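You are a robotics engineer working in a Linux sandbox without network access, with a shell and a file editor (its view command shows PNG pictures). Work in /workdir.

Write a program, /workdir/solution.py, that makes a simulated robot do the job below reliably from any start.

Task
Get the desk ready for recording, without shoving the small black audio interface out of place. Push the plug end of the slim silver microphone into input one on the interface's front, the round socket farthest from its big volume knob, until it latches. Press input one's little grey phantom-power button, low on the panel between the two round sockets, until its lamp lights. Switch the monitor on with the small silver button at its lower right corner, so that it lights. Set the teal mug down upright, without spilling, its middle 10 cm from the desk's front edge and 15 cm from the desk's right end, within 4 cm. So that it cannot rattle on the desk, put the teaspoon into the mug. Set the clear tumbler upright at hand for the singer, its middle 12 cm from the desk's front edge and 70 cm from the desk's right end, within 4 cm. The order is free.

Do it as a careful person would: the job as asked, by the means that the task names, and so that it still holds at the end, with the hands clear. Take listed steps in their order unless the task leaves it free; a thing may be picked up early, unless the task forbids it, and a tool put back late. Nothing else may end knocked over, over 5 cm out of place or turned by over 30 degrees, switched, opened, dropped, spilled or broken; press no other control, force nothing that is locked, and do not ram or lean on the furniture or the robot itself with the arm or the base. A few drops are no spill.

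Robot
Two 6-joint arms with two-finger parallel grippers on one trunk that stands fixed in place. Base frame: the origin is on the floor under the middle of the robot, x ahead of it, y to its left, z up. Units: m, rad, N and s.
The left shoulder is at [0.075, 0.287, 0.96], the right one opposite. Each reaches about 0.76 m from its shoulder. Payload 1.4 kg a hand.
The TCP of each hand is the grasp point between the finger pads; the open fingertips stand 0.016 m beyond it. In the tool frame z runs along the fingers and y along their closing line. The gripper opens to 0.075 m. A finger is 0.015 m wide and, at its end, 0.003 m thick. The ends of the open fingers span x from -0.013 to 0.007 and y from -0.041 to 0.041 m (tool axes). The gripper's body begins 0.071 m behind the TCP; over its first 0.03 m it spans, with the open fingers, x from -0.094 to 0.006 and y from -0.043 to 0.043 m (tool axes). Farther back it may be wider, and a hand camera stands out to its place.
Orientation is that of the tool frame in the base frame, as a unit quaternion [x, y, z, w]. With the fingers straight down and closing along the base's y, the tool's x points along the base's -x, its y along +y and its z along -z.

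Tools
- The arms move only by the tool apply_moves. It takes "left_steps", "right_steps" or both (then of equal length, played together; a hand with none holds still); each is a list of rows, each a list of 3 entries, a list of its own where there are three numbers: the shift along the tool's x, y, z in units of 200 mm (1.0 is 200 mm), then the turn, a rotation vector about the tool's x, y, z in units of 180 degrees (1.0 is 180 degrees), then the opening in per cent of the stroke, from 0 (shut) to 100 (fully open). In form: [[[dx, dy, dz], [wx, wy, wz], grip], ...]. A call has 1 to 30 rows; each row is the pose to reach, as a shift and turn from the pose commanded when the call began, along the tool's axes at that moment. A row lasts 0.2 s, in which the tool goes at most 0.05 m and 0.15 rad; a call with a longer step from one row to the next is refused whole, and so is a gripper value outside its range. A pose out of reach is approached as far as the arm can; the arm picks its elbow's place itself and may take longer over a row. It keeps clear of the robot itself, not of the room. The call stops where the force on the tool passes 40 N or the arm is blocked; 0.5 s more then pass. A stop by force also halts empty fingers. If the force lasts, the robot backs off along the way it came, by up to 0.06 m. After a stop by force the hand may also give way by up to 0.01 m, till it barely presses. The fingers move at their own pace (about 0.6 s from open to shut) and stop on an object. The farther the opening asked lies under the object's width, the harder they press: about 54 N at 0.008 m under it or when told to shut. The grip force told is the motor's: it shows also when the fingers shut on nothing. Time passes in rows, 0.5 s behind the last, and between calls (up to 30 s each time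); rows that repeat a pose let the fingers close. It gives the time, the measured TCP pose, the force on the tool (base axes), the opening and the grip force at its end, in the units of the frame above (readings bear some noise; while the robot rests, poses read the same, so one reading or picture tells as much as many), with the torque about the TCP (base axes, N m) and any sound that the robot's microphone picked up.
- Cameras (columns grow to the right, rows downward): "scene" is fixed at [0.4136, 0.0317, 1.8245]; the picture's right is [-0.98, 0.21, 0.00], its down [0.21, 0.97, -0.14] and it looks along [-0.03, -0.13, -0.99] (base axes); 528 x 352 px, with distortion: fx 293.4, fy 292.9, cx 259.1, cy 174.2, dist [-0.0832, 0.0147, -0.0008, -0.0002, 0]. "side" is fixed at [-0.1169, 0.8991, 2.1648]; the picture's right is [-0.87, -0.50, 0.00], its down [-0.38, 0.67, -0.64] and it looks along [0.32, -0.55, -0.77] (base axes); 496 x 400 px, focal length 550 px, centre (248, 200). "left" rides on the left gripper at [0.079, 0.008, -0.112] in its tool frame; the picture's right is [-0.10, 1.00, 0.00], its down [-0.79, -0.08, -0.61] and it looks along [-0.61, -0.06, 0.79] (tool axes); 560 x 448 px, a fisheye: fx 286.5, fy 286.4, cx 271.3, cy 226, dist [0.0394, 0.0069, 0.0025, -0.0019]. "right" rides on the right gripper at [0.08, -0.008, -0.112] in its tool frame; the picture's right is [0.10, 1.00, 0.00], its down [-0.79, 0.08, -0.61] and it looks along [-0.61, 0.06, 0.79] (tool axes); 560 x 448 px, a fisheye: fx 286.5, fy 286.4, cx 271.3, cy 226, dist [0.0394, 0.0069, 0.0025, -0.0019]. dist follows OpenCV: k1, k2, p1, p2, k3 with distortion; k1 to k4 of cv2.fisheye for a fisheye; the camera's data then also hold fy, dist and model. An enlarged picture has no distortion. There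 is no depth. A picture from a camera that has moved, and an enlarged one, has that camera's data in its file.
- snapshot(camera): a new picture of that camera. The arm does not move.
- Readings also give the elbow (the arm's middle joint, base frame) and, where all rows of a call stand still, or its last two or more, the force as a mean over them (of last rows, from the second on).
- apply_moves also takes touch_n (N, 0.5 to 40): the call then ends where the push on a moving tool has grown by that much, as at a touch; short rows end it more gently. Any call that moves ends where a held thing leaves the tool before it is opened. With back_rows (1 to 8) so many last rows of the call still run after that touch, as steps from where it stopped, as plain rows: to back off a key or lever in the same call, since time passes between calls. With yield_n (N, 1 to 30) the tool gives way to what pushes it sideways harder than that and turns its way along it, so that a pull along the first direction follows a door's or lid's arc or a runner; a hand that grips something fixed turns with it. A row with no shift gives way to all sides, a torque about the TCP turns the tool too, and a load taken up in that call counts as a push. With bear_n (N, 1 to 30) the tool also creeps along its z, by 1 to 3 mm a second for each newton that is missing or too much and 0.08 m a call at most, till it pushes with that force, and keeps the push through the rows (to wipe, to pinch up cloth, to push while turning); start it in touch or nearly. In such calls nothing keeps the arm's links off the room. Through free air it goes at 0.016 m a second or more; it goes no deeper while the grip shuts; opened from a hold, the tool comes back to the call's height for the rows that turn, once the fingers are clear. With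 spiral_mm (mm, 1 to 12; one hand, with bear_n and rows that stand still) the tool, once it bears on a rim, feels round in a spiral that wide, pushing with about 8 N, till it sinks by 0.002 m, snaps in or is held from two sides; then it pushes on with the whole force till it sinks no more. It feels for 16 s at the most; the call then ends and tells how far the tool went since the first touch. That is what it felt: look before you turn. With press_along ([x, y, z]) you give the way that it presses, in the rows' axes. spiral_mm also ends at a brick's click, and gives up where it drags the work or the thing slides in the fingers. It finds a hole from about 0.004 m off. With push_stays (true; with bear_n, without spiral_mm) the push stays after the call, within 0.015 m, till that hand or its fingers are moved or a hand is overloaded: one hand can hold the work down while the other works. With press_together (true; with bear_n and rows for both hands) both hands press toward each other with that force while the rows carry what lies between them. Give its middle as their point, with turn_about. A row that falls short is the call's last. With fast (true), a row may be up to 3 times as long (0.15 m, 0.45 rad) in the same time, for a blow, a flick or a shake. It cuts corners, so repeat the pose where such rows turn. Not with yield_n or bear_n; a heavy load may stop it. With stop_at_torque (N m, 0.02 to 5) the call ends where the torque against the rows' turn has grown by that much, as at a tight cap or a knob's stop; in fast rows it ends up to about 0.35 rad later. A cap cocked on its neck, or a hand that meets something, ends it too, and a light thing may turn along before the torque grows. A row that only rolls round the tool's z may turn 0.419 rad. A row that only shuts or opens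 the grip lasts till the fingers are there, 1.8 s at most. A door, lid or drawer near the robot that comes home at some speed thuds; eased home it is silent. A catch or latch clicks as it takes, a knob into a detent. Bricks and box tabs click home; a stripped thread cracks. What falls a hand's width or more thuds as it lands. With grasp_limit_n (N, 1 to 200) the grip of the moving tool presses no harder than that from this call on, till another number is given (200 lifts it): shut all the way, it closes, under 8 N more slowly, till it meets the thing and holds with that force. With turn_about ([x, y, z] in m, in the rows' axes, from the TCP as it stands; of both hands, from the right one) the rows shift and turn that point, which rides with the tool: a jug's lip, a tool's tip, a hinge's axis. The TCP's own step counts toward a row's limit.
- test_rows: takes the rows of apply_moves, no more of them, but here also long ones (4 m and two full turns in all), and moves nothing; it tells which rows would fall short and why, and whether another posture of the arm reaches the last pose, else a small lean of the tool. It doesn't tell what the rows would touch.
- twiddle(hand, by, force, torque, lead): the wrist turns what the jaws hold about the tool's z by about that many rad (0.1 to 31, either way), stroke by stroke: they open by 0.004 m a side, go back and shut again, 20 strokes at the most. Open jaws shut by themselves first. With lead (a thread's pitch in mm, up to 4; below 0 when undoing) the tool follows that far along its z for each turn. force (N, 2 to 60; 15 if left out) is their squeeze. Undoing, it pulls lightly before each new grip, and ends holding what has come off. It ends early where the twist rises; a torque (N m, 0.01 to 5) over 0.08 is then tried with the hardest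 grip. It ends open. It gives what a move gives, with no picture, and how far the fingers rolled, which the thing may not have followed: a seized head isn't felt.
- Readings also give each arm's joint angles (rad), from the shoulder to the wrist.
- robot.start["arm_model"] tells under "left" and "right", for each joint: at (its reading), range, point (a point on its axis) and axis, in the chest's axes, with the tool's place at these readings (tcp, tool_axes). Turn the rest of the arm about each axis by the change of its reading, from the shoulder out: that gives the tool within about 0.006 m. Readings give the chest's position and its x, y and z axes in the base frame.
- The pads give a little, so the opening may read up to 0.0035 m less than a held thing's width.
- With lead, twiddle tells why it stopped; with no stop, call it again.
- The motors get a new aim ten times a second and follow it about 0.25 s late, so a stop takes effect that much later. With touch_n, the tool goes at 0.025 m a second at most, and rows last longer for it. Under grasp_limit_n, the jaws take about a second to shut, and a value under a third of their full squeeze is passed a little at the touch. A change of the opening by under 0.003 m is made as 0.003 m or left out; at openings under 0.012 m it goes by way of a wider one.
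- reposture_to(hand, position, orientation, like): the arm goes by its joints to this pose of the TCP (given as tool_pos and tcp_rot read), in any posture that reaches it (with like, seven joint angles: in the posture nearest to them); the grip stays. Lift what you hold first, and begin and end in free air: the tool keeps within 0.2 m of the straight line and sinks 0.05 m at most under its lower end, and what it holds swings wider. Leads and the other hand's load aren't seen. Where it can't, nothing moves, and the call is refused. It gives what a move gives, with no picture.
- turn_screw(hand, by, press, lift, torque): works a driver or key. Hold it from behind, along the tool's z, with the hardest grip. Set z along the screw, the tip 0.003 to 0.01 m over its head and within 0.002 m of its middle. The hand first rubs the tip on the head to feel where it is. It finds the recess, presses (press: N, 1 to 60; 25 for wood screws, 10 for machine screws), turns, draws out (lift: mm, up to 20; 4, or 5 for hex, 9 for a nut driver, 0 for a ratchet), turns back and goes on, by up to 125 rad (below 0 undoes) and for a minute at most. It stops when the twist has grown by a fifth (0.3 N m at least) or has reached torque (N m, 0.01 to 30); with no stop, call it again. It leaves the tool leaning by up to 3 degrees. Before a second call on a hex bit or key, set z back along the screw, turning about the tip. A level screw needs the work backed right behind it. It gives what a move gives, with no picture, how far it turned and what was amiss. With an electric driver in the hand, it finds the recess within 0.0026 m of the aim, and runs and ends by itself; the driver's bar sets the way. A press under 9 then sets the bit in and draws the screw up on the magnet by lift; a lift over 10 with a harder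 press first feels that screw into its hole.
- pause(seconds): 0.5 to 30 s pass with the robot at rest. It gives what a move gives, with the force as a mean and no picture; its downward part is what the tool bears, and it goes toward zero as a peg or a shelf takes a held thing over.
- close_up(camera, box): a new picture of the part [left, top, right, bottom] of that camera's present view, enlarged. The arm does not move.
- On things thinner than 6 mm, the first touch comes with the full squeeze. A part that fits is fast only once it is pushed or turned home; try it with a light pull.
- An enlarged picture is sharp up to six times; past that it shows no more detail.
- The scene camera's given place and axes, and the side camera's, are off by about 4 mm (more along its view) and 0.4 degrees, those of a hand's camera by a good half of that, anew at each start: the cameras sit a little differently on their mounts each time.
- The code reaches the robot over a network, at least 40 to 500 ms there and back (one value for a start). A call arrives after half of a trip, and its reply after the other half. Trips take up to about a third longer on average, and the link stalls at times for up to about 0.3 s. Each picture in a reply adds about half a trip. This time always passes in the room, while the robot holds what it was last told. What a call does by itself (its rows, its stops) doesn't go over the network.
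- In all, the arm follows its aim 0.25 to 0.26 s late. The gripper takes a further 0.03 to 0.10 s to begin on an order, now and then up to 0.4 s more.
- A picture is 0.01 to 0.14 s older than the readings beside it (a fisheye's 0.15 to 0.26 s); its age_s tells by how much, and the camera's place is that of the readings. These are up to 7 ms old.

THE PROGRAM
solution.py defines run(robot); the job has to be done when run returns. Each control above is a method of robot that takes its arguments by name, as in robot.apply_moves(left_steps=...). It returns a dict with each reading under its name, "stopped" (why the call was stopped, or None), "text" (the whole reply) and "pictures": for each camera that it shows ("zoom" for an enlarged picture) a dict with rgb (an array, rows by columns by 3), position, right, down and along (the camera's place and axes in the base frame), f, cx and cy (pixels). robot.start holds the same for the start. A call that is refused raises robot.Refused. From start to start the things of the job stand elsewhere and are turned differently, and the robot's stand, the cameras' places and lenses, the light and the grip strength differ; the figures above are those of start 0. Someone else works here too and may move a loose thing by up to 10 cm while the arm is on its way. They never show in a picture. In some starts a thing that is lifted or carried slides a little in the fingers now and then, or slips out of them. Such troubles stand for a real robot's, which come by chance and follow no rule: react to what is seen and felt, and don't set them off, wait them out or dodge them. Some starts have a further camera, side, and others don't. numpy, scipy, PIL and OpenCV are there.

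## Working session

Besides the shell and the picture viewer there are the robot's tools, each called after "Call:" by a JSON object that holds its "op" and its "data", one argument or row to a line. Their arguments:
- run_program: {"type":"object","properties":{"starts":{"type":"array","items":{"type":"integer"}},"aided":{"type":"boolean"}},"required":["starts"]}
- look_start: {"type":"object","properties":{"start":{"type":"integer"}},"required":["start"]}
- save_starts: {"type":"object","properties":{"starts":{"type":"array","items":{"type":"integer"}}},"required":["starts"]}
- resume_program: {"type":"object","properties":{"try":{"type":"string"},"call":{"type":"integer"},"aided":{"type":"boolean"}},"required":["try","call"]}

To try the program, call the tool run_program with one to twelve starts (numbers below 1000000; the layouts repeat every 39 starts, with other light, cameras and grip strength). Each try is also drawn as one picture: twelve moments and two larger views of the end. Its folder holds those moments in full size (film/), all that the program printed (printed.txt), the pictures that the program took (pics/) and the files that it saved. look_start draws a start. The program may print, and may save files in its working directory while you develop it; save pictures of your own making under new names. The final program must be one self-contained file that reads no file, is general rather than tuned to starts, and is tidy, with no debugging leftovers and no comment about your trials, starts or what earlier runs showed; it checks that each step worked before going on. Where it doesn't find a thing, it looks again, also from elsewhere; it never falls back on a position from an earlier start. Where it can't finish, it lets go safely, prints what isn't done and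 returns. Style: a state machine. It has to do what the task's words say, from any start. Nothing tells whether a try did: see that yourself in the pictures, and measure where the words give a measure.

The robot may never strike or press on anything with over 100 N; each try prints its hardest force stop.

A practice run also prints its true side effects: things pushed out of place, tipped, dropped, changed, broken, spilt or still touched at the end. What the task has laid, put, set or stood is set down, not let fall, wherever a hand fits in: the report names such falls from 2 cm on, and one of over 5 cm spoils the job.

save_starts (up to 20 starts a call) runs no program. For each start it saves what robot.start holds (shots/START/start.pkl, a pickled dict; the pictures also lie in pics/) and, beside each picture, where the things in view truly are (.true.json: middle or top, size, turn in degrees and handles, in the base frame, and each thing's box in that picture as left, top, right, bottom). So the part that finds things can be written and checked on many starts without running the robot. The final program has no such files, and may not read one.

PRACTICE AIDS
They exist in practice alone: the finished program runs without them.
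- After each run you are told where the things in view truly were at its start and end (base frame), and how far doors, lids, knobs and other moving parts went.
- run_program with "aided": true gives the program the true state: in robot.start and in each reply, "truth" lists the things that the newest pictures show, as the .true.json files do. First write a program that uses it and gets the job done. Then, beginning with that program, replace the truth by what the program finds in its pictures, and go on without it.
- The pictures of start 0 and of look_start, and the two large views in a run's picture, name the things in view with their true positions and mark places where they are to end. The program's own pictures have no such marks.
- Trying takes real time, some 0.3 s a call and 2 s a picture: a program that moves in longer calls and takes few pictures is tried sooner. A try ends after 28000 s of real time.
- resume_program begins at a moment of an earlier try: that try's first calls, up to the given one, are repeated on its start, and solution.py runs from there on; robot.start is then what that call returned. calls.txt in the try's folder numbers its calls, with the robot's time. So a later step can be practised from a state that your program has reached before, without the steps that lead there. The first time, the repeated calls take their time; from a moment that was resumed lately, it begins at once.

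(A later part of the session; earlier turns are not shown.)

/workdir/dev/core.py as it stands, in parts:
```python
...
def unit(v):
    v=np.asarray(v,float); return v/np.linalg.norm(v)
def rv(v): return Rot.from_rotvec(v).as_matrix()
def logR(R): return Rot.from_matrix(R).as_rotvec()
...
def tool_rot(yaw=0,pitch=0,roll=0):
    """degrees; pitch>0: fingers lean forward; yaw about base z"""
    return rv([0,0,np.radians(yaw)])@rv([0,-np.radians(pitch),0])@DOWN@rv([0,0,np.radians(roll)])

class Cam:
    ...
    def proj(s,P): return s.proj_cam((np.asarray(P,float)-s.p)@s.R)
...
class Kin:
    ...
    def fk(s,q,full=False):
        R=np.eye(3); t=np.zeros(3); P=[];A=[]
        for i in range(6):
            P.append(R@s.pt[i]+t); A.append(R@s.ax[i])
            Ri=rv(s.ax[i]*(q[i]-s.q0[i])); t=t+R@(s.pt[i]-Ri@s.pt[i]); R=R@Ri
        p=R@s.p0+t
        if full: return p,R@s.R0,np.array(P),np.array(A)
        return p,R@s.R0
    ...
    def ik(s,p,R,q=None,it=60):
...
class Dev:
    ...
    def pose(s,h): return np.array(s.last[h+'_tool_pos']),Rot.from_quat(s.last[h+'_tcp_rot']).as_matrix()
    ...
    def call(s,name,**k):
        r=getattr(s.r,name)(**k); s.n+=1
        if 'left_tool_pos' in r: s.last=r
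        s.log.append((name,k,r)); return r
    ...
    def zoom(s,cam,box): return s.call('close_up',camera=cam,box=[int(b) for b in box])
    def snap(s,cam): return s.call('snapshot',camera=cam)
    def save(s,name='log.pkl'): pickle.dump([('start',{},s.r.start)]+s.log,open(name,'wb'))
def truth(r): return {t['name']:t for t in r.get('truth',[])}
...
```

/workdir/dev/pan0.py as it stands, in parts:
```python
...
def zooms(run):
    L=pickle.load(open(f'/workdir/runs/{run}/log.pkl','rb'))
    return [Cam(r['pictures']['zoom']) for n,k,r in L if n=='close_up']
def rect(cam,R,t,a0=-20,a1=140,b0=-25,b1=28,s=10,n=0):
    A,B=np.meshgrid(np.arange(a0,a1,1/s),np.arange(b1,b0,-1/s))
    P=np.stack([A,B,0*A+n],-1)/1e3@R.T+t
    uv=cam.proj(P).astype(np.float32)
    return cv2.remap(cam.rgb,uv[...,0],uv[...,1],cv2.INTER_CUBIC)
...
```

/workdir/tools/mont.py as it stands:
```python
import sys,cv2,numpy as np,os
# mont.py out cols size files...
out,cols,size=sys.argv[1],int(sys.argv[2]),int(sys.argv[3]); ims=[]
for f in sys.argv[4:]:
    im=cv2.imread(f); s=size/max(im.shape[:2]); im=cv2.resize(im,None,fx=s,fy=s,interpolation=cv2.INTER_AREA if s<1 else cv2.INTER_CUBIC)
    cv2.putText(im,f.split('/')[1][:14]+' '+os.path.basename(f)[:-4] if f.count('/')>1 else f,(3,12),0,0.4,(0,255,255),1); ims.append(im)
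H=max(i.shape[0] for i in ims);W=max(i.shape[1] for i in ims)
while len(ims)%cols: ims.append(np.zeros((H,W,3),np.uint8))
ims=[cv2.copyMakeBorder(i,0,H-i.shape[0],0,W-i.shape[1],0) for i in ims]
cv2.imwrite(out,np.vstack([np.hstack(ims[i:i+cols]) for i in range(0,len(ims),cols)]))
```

View /workdir/view/a.png

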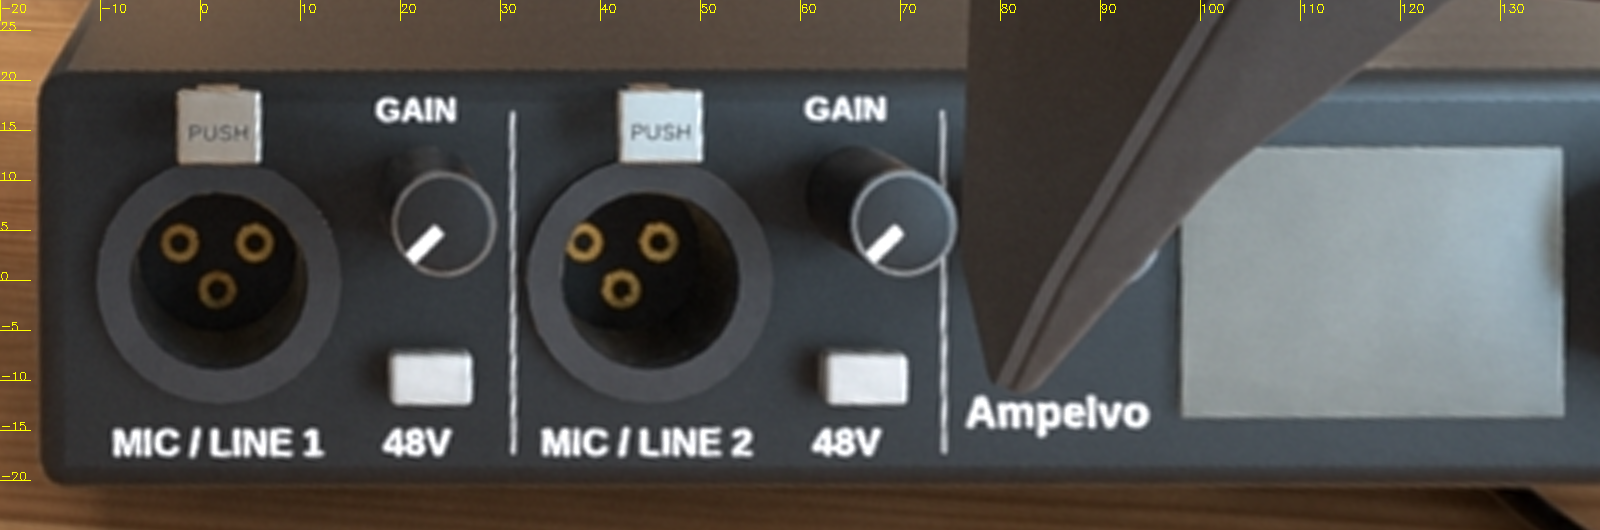

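```bash
cd /workdir; cat > dev/pan1.py <<'E'
import sys; sys.path.insert(0,'/workdir/dev')
from pan0 import *
# a, b, half width, half height
W=np.array([[-3.7,-16.2,5.2,1.5],[7.4,-16.2,5.1,1.5],[21.7,-16.2,3.4,1.5],[21.6,17.0,4.1,1.4],
            [39.3,-16.2,5.2,1.5],[50.4,-16.2,5.1,1.5],[64.7,-16.2,3.4,1.5],[64.6,17.0,4.1,1.4],[85.7,-13.3,9.3,2.0],[85.0,-4.5,3.3,1.4]])
def ink(im,s):
    g=im.astype(np.float32).min(2); k=int(2.0*s)|1
    return cv2.morphologyEx(g,cv2.MORPH_TOPHAT,np.ones((k,k),np.uint8))
def coarse(cam,R,t,W):
    s=1.5;a0,a1,b0,b1=-45,130,-55,55
    T=np.zeros((int(46*s),int(112*s)),np.float32)
    big=np.zeros((460,1120),np.float32)
    for a,b,w,h in list(W)+[[31.3,0,0.3,17],[74.3,0,0.3,17]]:
        cv2.rectangle(big,(int((a-w+13)*10),int((23-b-h)*10)),(int((a+w+13)*10),int((23-b+h)*10)),1,-1)
    T=cv2.GaussianBlur(cv2.resize(big,T.shape[::-1],interpolation=cv2.INTER_AREA),(0,0),1.0*s)
    I=ink(rect(cam,R,t,a0,a1,b0,b1,4),4); I=cv2.GaussianBlur(cv2.resize(I,None,fx=s/4,fy=s/4,interpolation=cv2.INTER_AREA),(0,0),1.0*s)
    best=(-1,)
    c=(I.shape[1]/2,I.shape[0]/2)
    for ang in (-6,-3,0,3,6):
        for sc in (0.88,0.92,0.96,1,1.04,1.08,1.13):
            M=cv2.getRotationMatrix2D(c,ang,sc); J=cv2.warpAffine(I,M,I.shape[::-1])
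            _,v,_,loc=cv2.minMaxLoc(cv2.matchTemplate(J,T,cv2.TM_CCOEFF_NORMED))
            if v>best[0]: best=(v,M,loc)
    v,M,loc=best
    px=np.c_[(W[:,0]+13)*s+loc[0],(23-W[:,1])*s+loc[1],np.ones(len(W))]@cv2.invertAffineTransform(M).T
    P=np.c_[px[:,0]/s+a0,b1-px[:,1]/s,np.zeros(len(W))]/1e3@R.T+t
    return v,cam.proj(P)
def pnp(cam,X,uv,R,t,wr=2):
    f=lambda x: np.r_[(cam.proj(X@(rv(x[:3])@R).T+t+x[3:])-uv).ravel(),x[:3]*wr]
    x=least_squares(f,np.zeros(6),x_scale=[1,1,1,.05,.05,.05],loss='soft_l1').x
    return rv(x[:3])@R,t+x[3:],f(x)[:-3].reshape(-1,2)
def cents(cam,R,t,W):
    s=8;I=ink(rect(cam,R,t,-20,110,-25,25,s),s); out=[]
    for a,b,w,h in W:
        x0,x1,y0,y1=[int(round(v)) for v in((a-w-0.5+20)*s,(a+w+0.5+20)*s,(25-b-h-1)*s,(25-b+h+1)*s)]
        p=I[y0:y1+1,x0:x1+1]; p=np.maximum(p-0.2*np.percentile(p,97),0); m=p.sum()+1e-9
        out.append([(p.sum(0)@np.arange(x0,x1+1))/m/s-20,25-(p.sum(1)@np.arange(y0,y1+1))/m/s,m/s/s/(4*w*h)])
    return np.array(out)
if __name__=='__main__':
    R0,t0=pickle.load(open('/workdir/dev/p0.pkl','rb')); V=[];ims=[]
    for run in ['005_start0','005_start3']:
        for cam in zooms(run):
            v,uv=coarse(cam,R0,t0,W); X=np.c_[W[:,:2],np.zeros(len(W))]/1e3
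            R,t,_=pnp(cam,X,uv,R0,t0,100)
            for it in range(4):
                c=cents(cam,R,t,W); ok=np.abs(c[:,2]/np.median(c[:,2])-1)<0.3; ok[9]=False
                uv=cam.proj(np.c_[c[:,:2],np.zeros(len(W))]/1e3@R.T+t)
                R,t,res=pnp(cam,X[ok],uv[ok],R,t,20)
            print('%.2f'%v,(c[:,2]/np.median(c[:,2])).round(2),np.degrees(logR(R@R0.T)).round(1),((t-t0)*1e3).round(1),res.std().round(2))
            V.append((cam,R,t,uv,ok)); ims.append(rect(cam,R,t,-20,110,-25,25,3))
    pickle.dump(V,open('/workdir/dev/V.pkl','wb'))
    cv2.imwrite('/workdir/view/a.png',np.vstack([np.hstack(ims[i:i+4]) for i in range(0,20,4)])[:,:,::-1])
E
python3 dev/pan1.py
```

```text
0.88 [1.01 0.99 1.1  1.2  0.98 0.96 1.11 1.1  0.81 0.78] [-0.2  0.9 -0.3] [ 0.2 -0.2 -0.2] 0.36
0.83 [0.97 0.25 1.05 1.07 0.92 0.89 1.03 1.03 0.77 1.03] [-0.9  1.2 -1.4] [ 2.5 -0.2 -0.2] 0.49
0.79 [1.16 0.99 1.17 1.19 1.04 0.91 0.84 1.01 0.42 0.22] [-0.5  0.8 -0.4] [ 2.1  0.8 -0.9] 0.35
0.88 [0.91 0.75 1.02 1.1  0.98 0.89 1.17 1.19 0.88 1.26] [-1.5  0.1 -2.9] [1.1 0.1 0.2] 0.59
0.84 [1.32 0.9  1.   1.37 1.28 0.87 1.   1.44 0.93 0.9 ] [1.7 0.  1.5] [0.1 0.2 1.5] 0.77
0.86 [0.99 0.9  1.06 1.05 0.95 0.86 1.01 1.04 0.77 1.03] [-0.2  2.   0.7] [-0.1 -0.  -0. ] 0.47
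0.82 [1.21 0.89 0.97 1.3  1.24 0.9  0.99 1.49 0.9  1.01] [-1.4  2.6 -1.2] [ 4.5  0.3 -4.2] 0.92
0.86 [1.05 0.98 1.11 1.2  0.96 0.87 1.01 0.99 0.71 1.01] [-0.1  0.9 -0.2] [ 0.9 -0.7  1.2] 0.42
0.82 [1.02 0.81 1.05 1.14 0.98 0.9  1.13 0.13 0.88 1.22] [-1.3  2.6 -1.5] [ 4.3  2.6 -2.2] 0.34
0.87 [1.03 0.94 1.15 1.18 0.97 0.94 1.09 1.1  0.81 0.21] [-0.2  0.9 -0.1] [ 0.4 -0.1 -0.1] 0.31
0.85 [0.81 1.04 1.18 1.02 0.91 0.98 1.15 1.02 0.77 0.42] [-2.3 -3.2  1.9] [-6.  -8.6  5. ] 0.61
0.82 [0.23 0.89 1.19 1.04 0.95 0.96 1.18 1.12 0.84 1.19] [-2.8 -1.1  2.1] [-5.5 -8.7  2.6] 0.19
0.65 [1.04 1.1  1.25 1.16 0.98 1.02 0.02 0.16 0.26 0.12] [-2.9 -2.4  1.2] [-1.4 -5.8  6.9] 0.41
0.88 [0.82 0.89 1.06 1.03 0.86 0.97 1.14 1.05 0.82 1.14] [-3.2 -0.6  0.8] [-3.4 -9.5  1.2] 0.45
0.76 [0.99 0.89 1.06 1.29 1.01 0.97 1.05 1.22 0.35 0.11] [-3.2 -1.3  1. ] [ 1.9 -7.9  1.6] 0.49
0.86 [0.87 0.99 1.1  1.02 0.87 0.93 1.1  1.03 0.75 1.01] [-3.1 -2.9  1.4] [-5.3 -9.   6.1] 0.49
0.84 [1.03 0.85 1.06 1.25 1.03 0.88 0.97 1.17 0.68 0.92] [-2.9 -1.   0.9] [-0.9 -4.5  0.3] 0.39
0.84 [0.93 1.   1.15 1.04 0.89 0.9  1.07 1.   0.75 1.08] [-2.6 -2.   1.4] [-3.6 -8.7  4.7] 0.41
0.85 [0.95 0.96 1.16 1.15 0.98 1.02 1.18 0.18 0.88 1.3 ] [-2.8 -1.   1.7] [-0.2 -6.4  4.7] 0.34
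0.84 [0.86 1.01 1.19 1.06 0.92 0.99 1.18 1.02 0.67 0.08] [-2.3 -2.9  2.4] [-5.3 -8.4  4.7] 0.59
```

View /workdir/view/a.png

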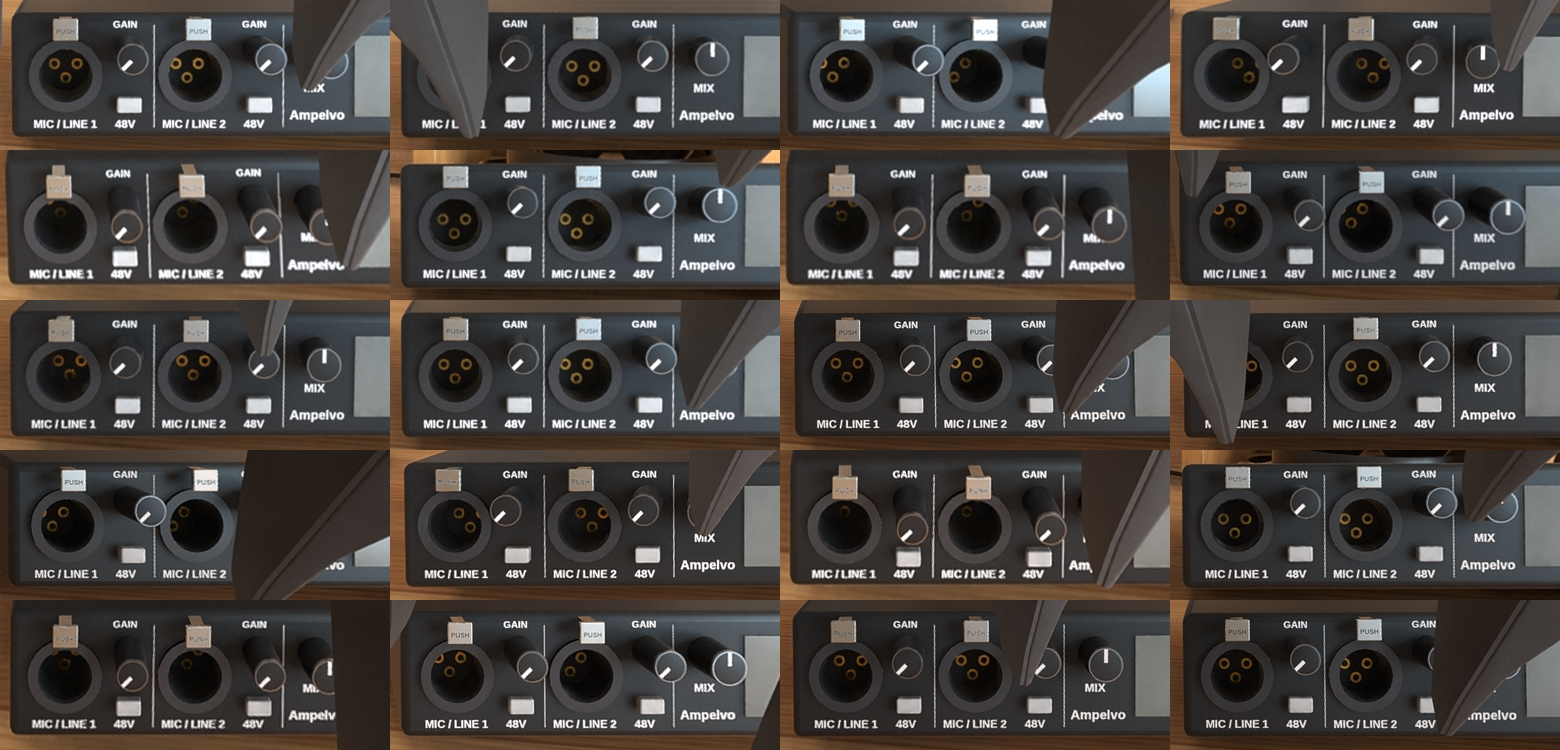

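```bash
cd /workdir; cat > dev/pan2.py <<'E'
import sys; sys.path.insert(0,'/workdir/dev')
from pan1 import *
V=pickle.load(open('/workdir/dev/V.pkl','rb'))
V=[V[i] for i in range(20)]
n=9
def ba(V,W0):
    def f(x):
        X=np.c_[x[:2*n].reshape(n,2),np.zeros(n)]; r=[]
        for i,(cam,R,t,uv,ok) in enumerate(V):
            y=x[2*n+6*i:][:6]; r.append((cam.proj(X/1e3@(rv(y[:3])@R).T+t+y[3:]/1e3)-uv[:n])[ok[:n]].ravel())
        r.append(100*np.r_[X[0,:2]-W0[0,:2],X[4,:2]-X[0,:2]-[43,0],(X[6,:2]-X[2,:2]-[43,0])*0.01,(X[7,:2]-X[3,:2]-[43,0])*0.01])
        return np.concatenate(r)
    x=least_squares(f,np.r_[W0[:n,:2].ravel(),np.zeros(6*len(V))],loss='cauchy',f_scale=0.15).x
    print('res',np.median(np.abs(f(x))),f(x).std())
    return x[:2*n].reshape(n,2),[(c,rv(x[2*n+6*i:][:3])@R,t+x[2*n+6*i+3:][:3]/1e3,uv,ok) for i,(c,R,t,uv,ok) in enumerate(V)]
X,V=ba(V,W); print(X)
R0,t0=pickle.load(open('/workdir/dev/p0.pkl','rb'))
for c,R,t,uv,ok in V: print(np.degrees(logR(R@R0.T)).round(1),((t-t0)*1e3).round(1))
# plane sweep: median image at heights
def sweep(a0,a1,b0,b1,hs,sel):
    out=[]
    for h in hs:
        S=np.array([rect(c,R,t,a0,a1,b0,b1,12,h) for i,(c,R,t,uv,ok) in enumerate(V) if i in sel]).astype(np.float32)
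        im=S.mean(0).astype(np.uint8); cv2.putText(im,str(h),(2,12),0,0.45,(255,255,0)); out.append(im)
    return out
def tri(obs):
    A=sum(np.eye(3)-np.outer(d,d) for p,d in obs); b=sum((np.eye(3)-np.outer(d,d))@p for p,d in obs); x=np.linalg.solve(A,b)
    return x*1e3,np.median([np.linalg.norm(np.cross(x-p,d)) for p,d in obs])*1e3
def rayp(c,R,t,P):
    p=R.T@(c.p-t); return p,unit(np.array(P)/1e3-p)
# button top
for a in (22,65):
  obs=[]
  for c,R,t,uv,ok in V:
    im=rect(c,R,t,a-6,a+6,-13.5,-4,20,3).min(2).astype(float); m=(im>0.8*np.percentile(im,90)).astype(np.uint8)
    m=cv2.morphologyEx(m,cv2.MORPH_OPEN,np.ones((25,25),np.uint8)); ys,xs=np.nonzero(m)
    if 12000<len(xs)<17000: obs.append(rayp(c,R,t,[a-6+xs.mean()/20,-4-ys.mean()/20,3]))
  print('button',len(obs),tri(obs))
# pins
for a,b in ((-2.2,2.3),(5.8,2.3),(1.8,-2.6)):
  for h in (-9,):
    obs=[]
    for c,R,t,uv,ok in V:
        im=rect(c,R,t,a-3.2,a+3.2,b-3,b+3,20,h).astype(float); g=np.maximum(im[...,0]-im[...,2]-20,0); 
        if (g>5).sum()>2600:
            ys,xs=np.nonzero(g>0.3*g.max()); obs.append(rayp(c,R,t,[a-3.2+xs.mean()/20,b+3-ys.mean()/20,h]))
    print('pin',len(obs),tri(obs))
# ring circles
for rad,sg in ((12.1,-1),(8.75,1)):
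  obs=[];rr=[]
  for c,R,t,uv,ok in V[:10]+V[13:]:
    im=cv2.GaussianBlur(rect(c,R,t,-14,18,-16,16,20,1).astype(np.float32).mean(2),(0,0),2)
    ang=np.radians(np.r_[130:410:6]); r=np.arange(rad-1,rad+1,0.05)
    pr=cv2.remap(im,((1.8+14+np.outer(np.cos(ang),r))*20).astype(np.float32),((16-np.outer(np.sin(ang),r))*20).astype(np.float32),1)
    e=r[np.argmax(sg*np.diff(pr,axis=1),1)]+0.025
    x=least_squares(lambda x:x[0]*np.cos(ang)+x[1]*np.sin(ang)+x[2]-e,[0,0,rad],loss='cauchy',f_scale=0.1).x
    obs.append(rayp(c,R,t,[1.8+x[0],x[1],1])); rr.append(x[2])
  print('ring',tri(obs),np.median(rr))
pickle.dump((X,V),open('/workdir/dev/V2.pkl','wb'))
S=sweep(-14,32,-20,22,[0,1.5,3,4.5,6,8,12,-9],range(20))
cv2.imwrite('/workdir/view/a.png',cv2.resize(np.vstack([np.hstack(S[:4]),np.hstack(S[4:])])[:,:,::-1],None,fx=0.6,fy=0.6,interpolation=cv2.INTER_AREA))
E
python3 dev/pan2.py
```

```text
res 0.04942098253425797 0.42788626275698394
[[ -3.7    -16.2   ]
 [  6.9671 -16.2905]
 [ 21.5555 -16.1926]
 [ 21.6177  17.0385]
 [ 39.3    -16.2   ]
 [ 50.1124 -16.2634]
 [ 64.2059 -16.1883]
 [ 64.4936  16.9428]
 [ 84.9868 -13.4883]]
[-0.9  0.7 -1.5] [ 0.9 -0.2 -0.5]
[-1.4 -0.5 -2.7] [ 2.1 -0.2 -0.1]
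[-0.8  1.1 -0.9] [ 2.9  0.5 -1.2]
[-1.5 -1.3 -2.8] [ 0.1 -0.5  0.6]
[ 2.2 -1.1  1.9] [-1.1 -0.4  2.5]
[-0.7  2.  -1. ] [ 1.   0.1 -0.3]
[-1.9  1.6 -1.9] [ 2.9  0.4 -2.7]
[-0.9  0.7 -1.3] [ 1.7 -0.8  0.7]
[-1.9  1.8 -2.4] [ 3.7  2.4 -1.9]
[-0.8  0.9 -1.3] [ 1.1 -0.1 -0.5]
[-3.5 -3.5 -0.1] [-4.9 -8.2  4.4]
[-3.7 -1.1  0.1] [-4.1 -8.8  2.1]
[-3.1 -2.2  0.9] [-0.6 -6.1  6.6]
[-3.3 -2.2  0.6] [ -4.3 -10.1   1.5]
[-3.6 -1.7  0.6] [ 1.6 -7.9  1.9]
[-3.9 -1.7 -0.3] [-3.8 -9.   5.7]
[-3.4 -1.2  0.4] [-0.8 -4.6  0.1]
[-3.3 -1.7  0.6] [-2.9 -8.8  4.2]
[-2.9 -2.9  1.4] [-1.6 -6.8  5.3]
[-2.3 -3.3  2.3] [-4.8 -8.5  4.5]
button 20 (array([22.6464, -9.1516,  2.7849]), np.float64(0.21654528610397775))
button 17 (array([65.4145, -9.3087,  2.5416]), np.float64(0.18938726993846428))
pin 16 (array([ -1.9805,   1.5643, -11.1354]), np.float64(0.5754908021500159))
pin 15 (array([  5.3636,   1.4498, -11.6353]), np.float64(0.3998494605820855))
pin 14 (array([  1.6144,  -2.8919, -11.2078]), np.float64(0.36221029248430053))
ring (array([1.6302, 0.4004, 1.4734]), np.float64(0.2777087047162667)) 12.1972630289179
ring (array([1.5735, 0.3101, 1.3354]), np.float64(0.2915902715342192)) 8.832950923459856
```

View /workdir/view/a.png

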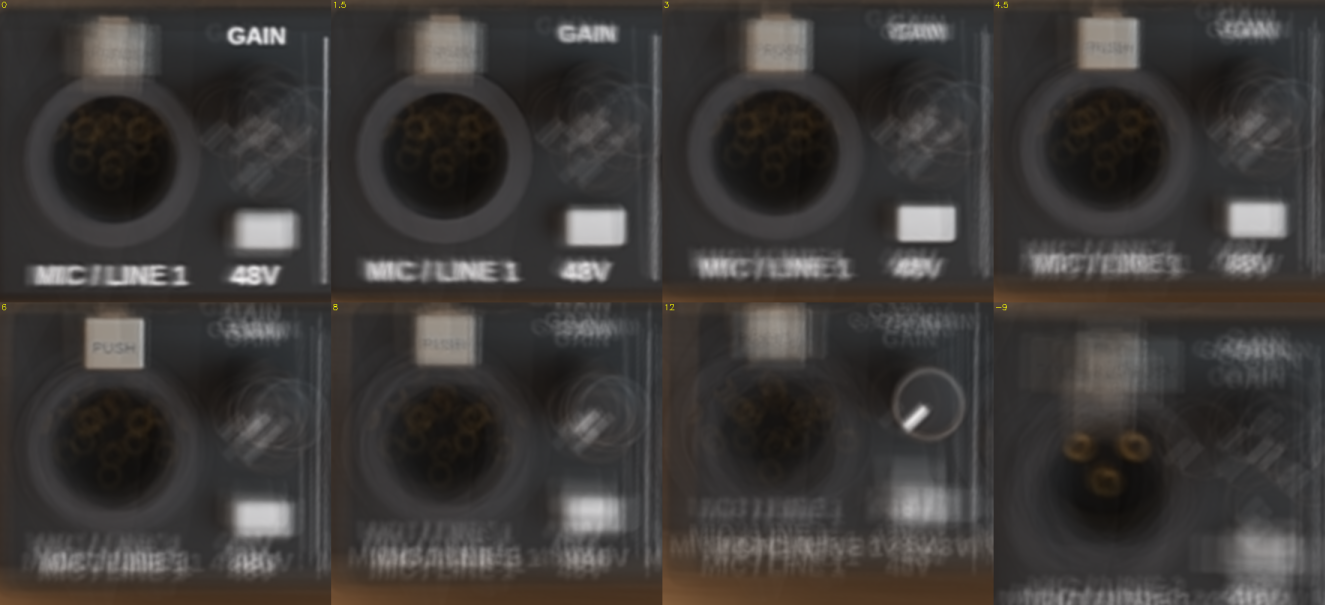

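```bash
cd /workdir; cat >> dev/core.py <<'E'
KP=np.array([80,80,80,10,10,10.]); SLACK=np.array([0.003,0.012,0.009,0.006,0.006,0.005])
def _kin(s,h):
    if not hasattr(s,'K'): s.K={k:Kin(s.r.start['arm_model'][k]) for k in('left','right')}
    return s.K[h]
def _qm(s,h): return s.kin(h).ik(*s.pose(h),s.q(h))[0]
def _fine(s,h,p,R,n=3,gain=0.8,tol=0.0007,hold=1,**kw):
    K=s.kin(h); out=[]
    for i in range(n):
        q=s.qm(h); qt,_=K.ik(p,R,q); dq=qt-q
        qc=qt+gain*SLACK*np.clip(dq/0.0015,-1,1)
        s.cgo(h,*K.fk(qc),hold=hold,**kw)
        p1,R1=s.pose(h); out.append(np.linalg.norm(p1-p)*1e3)
        if out[-1]<tol*1e3: break
    return np.round(out,1)
Dev.kin=_kin; Dev.qm=_qm; Dev.fine=_fine
E
cat > dev/e3.py <<'E'
def run(robot):
    d=Dev(robot); T=truth(robot.start); rng=np.random.default_rng(1)
    c=np.array(T['audio interface']['centre']); o=c-[0.555,-0.057,0.761]
    try:
        for h,p,R in (('left',[0.36,0.12,0.90],tool_rot(0,0)),('right',[0.36,-0.06,0.90],tool_rot(90,35))):
            r=d.call('reposture_to',hand=h,position=p,orientation=Rot.from_matrix(R).as_quat().tolist()); d.cmd[h]=(np.array(p),R)
            print(r['time'],r[h+'_tool_pos'],r[h+'_tcp_rot'],r['stopped'])
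        d.cgo('right',[0.36,0.02,0.875],tool_rot(90,50),hold=2,quiet=False)
        d.snap('right')
        d.cgo('left',[0.36,0.12,0.90],grip=0,hold=4)
        cam=Cam(d.snap('right')['pictures']['right']); u=cam.proj([0.38,0.12,0.92])
        d.zoom('right',[u[0]-70,u[1]-70,u[0]+70,u[1]+70])
        d.cgo('right',[0.3,-0.4,0.95],tool_rot(0,0))
        R=tool_rot(0,35); p0=np.array([0.42,0.03,0.82])
        d.cgo('left',p0,R,grip=100)
        for i in range(4): print(d.call('pause',seconds=2)['left_tool_pos'])
        for gain in (0.6,0.8,1.0):
          for sc in (0.02,0.005,0.005,0.002,0.002):
            p=p0+rng.uniform(-1,1,3)*sc
            print(gain,sc,d.fine('left',p,R,4,gain,0.0004),np.degrees(logR(d.pose('left')[1]@R.T)).round(2))
        m=np.array(T['condenser microphone']['centre'])+[0.02,0,0]
        d.cgo('left',m+[0,0,0.08],R,grip=60); d.snap('left'); d.zoom('left',[150,10,400,260])
        d.fine('left',m+[0,0,0.03],R); d.snap('left'); d.zoom('left',[150,10,400,260])
        print(d.fine('left',m+[0.003,0,0.009],R)); d.snap('left'); 
        d.cgo('left',d.cmd['left'][0],grip=0,hold=3,quiet=False); d.snap('left')
        d.cgo('left',m+[0,0,0.06],R,quiet=False); d.snap('left'); d.zoom('left',[200,120,350,270])
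        R2=tool_rot(6,26)
        d.cgo('left',[0.39,0.015,0.80],R2,quiet=False)
        d.fine('left',np.array([0.40,0.017,0.792]),R2); d.snap('left'); d.zoom('left',[170,120,350,300])
    finally: d.save()
E
cat dev/core.py dev/e3.py > solution.py
```

```text
(no output)
```

Call:
{"op": "run_program", "data": {
  "starts": [0],
  "aided": true
}}

```text
start 0: the program ran to its end; ended at 116 s after 95 calls; force stops 0; side effects: mic is still touched; picture: runs/006_start0/film.png
truly, at the start (base frame, m): audio interface middle [0.555, -0.057, 0.761], turned -84.0 degrees; mug middle [0.394, -0.339, 0.775], turned 103.0 degrees; desk front top [0.385, 0.25, 0.728], turned -90.0 degrees; teaspoon middle [0.336, -0.147, 0.735], turned 14.0 degrees; tumbler middle [0.449, 0.307, 0.774], turned -91.0 degrees; condenser microphone middle [0.332, 0.2, 0.738], turned -90.0 degrees; input one gain knob middle [0.48, 0.003, 0.78], turned to 0.0 degrees (shut 0.0, open 270.0); input two gain knob middle [0.484, -0.04, 0.781], turned to 0.0 degrees (shut 0.0, open 270.0); monitor mix knob middle [0.487, -0.059, 0.78], turned to 135.0 degrees (shut 0.0, open 270.0); main volume knob middle [0.492, -0.129, 0.776], turned to 45.0 degrees (shut 0.0, open 270.0); memory card middle [0.546, 0.182, 0.729], turned -78.0 degrees; headphone volume knob middle [0.497, -0.158, 0.783], turned to 0.0 degrees (shut 0.0, open 270.0); headphone plug middle [0.502, -0.158, 0.755], turned -84.0 degrees
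truly, at the end (base frame, m): audio interface middle [0.555, -0.057, 0.761], turned -84.0 degrees; mug middle [0.394, -0.339, 0.775], turned 103.0 degrees; desk front top [0.385, 0.25, 0.728], turned -90.0 degrees; teaspoon middle [0.336, -0.147, 0.735], turned 14.0 degrees; tumbler middle [0.449, 0.307, 0.774], turned -91.0 degrees; condenser microphone middle [0.373, 0.016, 0.781], turned -86.0 degrees; input one release tab middle [0.48, 0.024, 0.787], turned to -0.0 degrees (shut 0.0, open 30.0); input one gain knob middle [0.48, 0.003, 0.78], turned to 0.0 degrees (shut 0.0, open 270.0); input two gain knob middle [0.484, -0.04, 0.781], turned to 0.0 degrees (shut 0.0, open 270.0); input two phantom power button middle [0.486, -0.04, 0.763], slid to -0.0 (shut 0.0, open 0.002); monitor mix knob middle [0.487, -0.059, 0.78], turned to 135.0 degrees (shut 0.0, open 270.0); main volume knob middle [0.492, -0.129, 0.776], turned to 45.0 degrees (shut 0.0, open 270.0); headphone volume knob middle [0.497, -0.158, 0.783], turned to 0.0 degrees (shut 0.0, open 270.0); headphone plug middle [0.502, -0.158, 0.755], turned -84.0 degrees; memory card middle [0.546, 0.182, 0.729], turned -78.0 degrees; usb stick middle [0.629, 0.178, 0.732], turned -105.0 degrees
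truly, parts that move: input one gain knob turns from 0 (shut) to 270 (open) degrees: 0 at the start, 0 to 0 on the way, 0 at the end; input two gain knob turns from 0 (shut) to 270 (open) degrees: 0 at the start, 0 to 0 on the way, 0 at the end; monitor mix knob turns from 0 (shut) to 270 (open) degrees: 135 at the start, 135 to 135 on the way, 135 at the end; main volume knob turns from 0 (shut) to 270 (open) degrees: 45 at the start, 45 to 45 on the way, 45 at the end; headphone volume knob turns from 0 (shut) to 270 (open) degrees: 0 at the start, 0 to 0 on the way, 0 at the end; enter key slides from 0 (shut) to 2 (open) mm: -0 at the start, -0 to -0 on the way, -0 at the end; keypad point key slides from 0 (shut) to 2 (open) mm: -0 at the start, -0 to -0 on the way, -0 at the end; keypad zero key slides from 0 (shut) to 2 (open) mm: -0 at the start, -0 to -0 on the way, -0 at the end
1.1 [0.3593, 0.1194, 0.9009] [-0.001, 1.0, 0.001, 0.0] None
2.8 [0.3626, -0.0595, 0.9056] [-0.674, 0.675, 0.207, 0.219] None
#3 t=4.6 cgo right [0.36  0.02  0.875] err mm [ 3.  -0.8  3.4] deg [-0.06 -0.58 -0.09] F [-0.2, -0.9, 2.1] w 0.0749 None
[0.4221, 0.0299, 0.8253]
[0.4219, 0.0299, 0.8251]
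[0.4218, 0.0299, 0.8249]
[0.4218, 0.0297, 0.8246]
0.6 0.02 [0.5 0.5 1.7 0.5] [ 0.03 -0.02 -0.11]
0.6 0.005 [1.6 1.5 1.5 1.5] [-0.29 -0.17 -0.21]
0.6 0.005 [2.2 1.3 1.3 1.1] [-0.03  0.09  0.11]
0.6 0.002 [4.1 3.8 2.7 2.6] [ 0.25  0.31 -0.04]
0.6 0.002 [1.4 1.5 1.3 1. ] [-0.14 -0.02  0.07]
0.8 0.02 [1.6 1.6 0.7 0.3] [-0.07 -0.17 -0.14]
0.8 0.005 [2.8 2.5 1.6 2.7] [ 0.21  0.45 -0.29]
0.8 0.005 [3.1 3.  3.  2.8] [ 0.25  0.45 -0.04]
0.8 0.002 [1.3 1.  1.1 1.5] [ 0.25  0.31 -0.04]
0.8 0.002 [1.4 1.3 1.2 1.2] [ 0.14  0.2  -0.07]
1.0 0.02 [1.3 1.5 0.8 1.4] [ 0.1  -0.02 -0.33]
1.0 0.005 [3.5 1.1 2.9 1.3] [ 0.14  0.2  -0.07]
1.0 0.005 [2.9 0.7 1.9 1.4] [-0.07  0.09  0.22]
1.0 0.002 [2.2 2.3 0.6 0.4] [ 0.29 -0.02 -0.15]
1.0 0.002 [2.1 0.9 0.7 1.4] [ 0.03  0.2  -0.11]
[1.4 0.7]
#85 t=107.7 cgo left [0.3557 0.1998 0.7462] err mm [-1.2 -0.   1. ] deg [ 0.22 -0.03  0.23] F [-0.3, 0.0, 1.3] w 0.0184 None
#87 t=109.4 cgo left [0.352 0.2   0.798] err mm [-5.5  2.4 -5.1] deg [ 0.51  0.92 -0.08] F [1.3, 0.6, -5.9] w 0.0184 None
#90 t=112.0 cgo left [0.39  0.015 0.8  ] err mm [-0.7  2.  -1.7] deg [-0.1   0.31 -0.02] F [-4.5, 5.4, 0.8] w 0.0184 None
```

```bash
cd /workdir; R=$(ls -d runs/* | tail -1); ls $R/pics/*.png | tail -n +5;  python3 tools/mont.py view/a.png 4 480 $(ls $R/pics/*.png | tail -n +5)
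```

```text
runs/006_start0/pics/004_right.png
runs/006_start0/pics/007_right.png
runs/006_start0/pics/008_zoom.png
runs/006_start0/pics/091_left.png
runs/006_start0/pics/092_zoom.png
runs/006_start0/pics/097_left.png
runs/006_start0/pics/098_zoom.png
runs/006_start0/pics/101_left.png
runs/006_start0/pics/104_left.png
runs/006_start0/pics/106_left.png
runs/006_start0/pics/107_zoom.png
runs/006_start0/pics/113_left.png
runs/006_start0/pics/114_zoom.png
```

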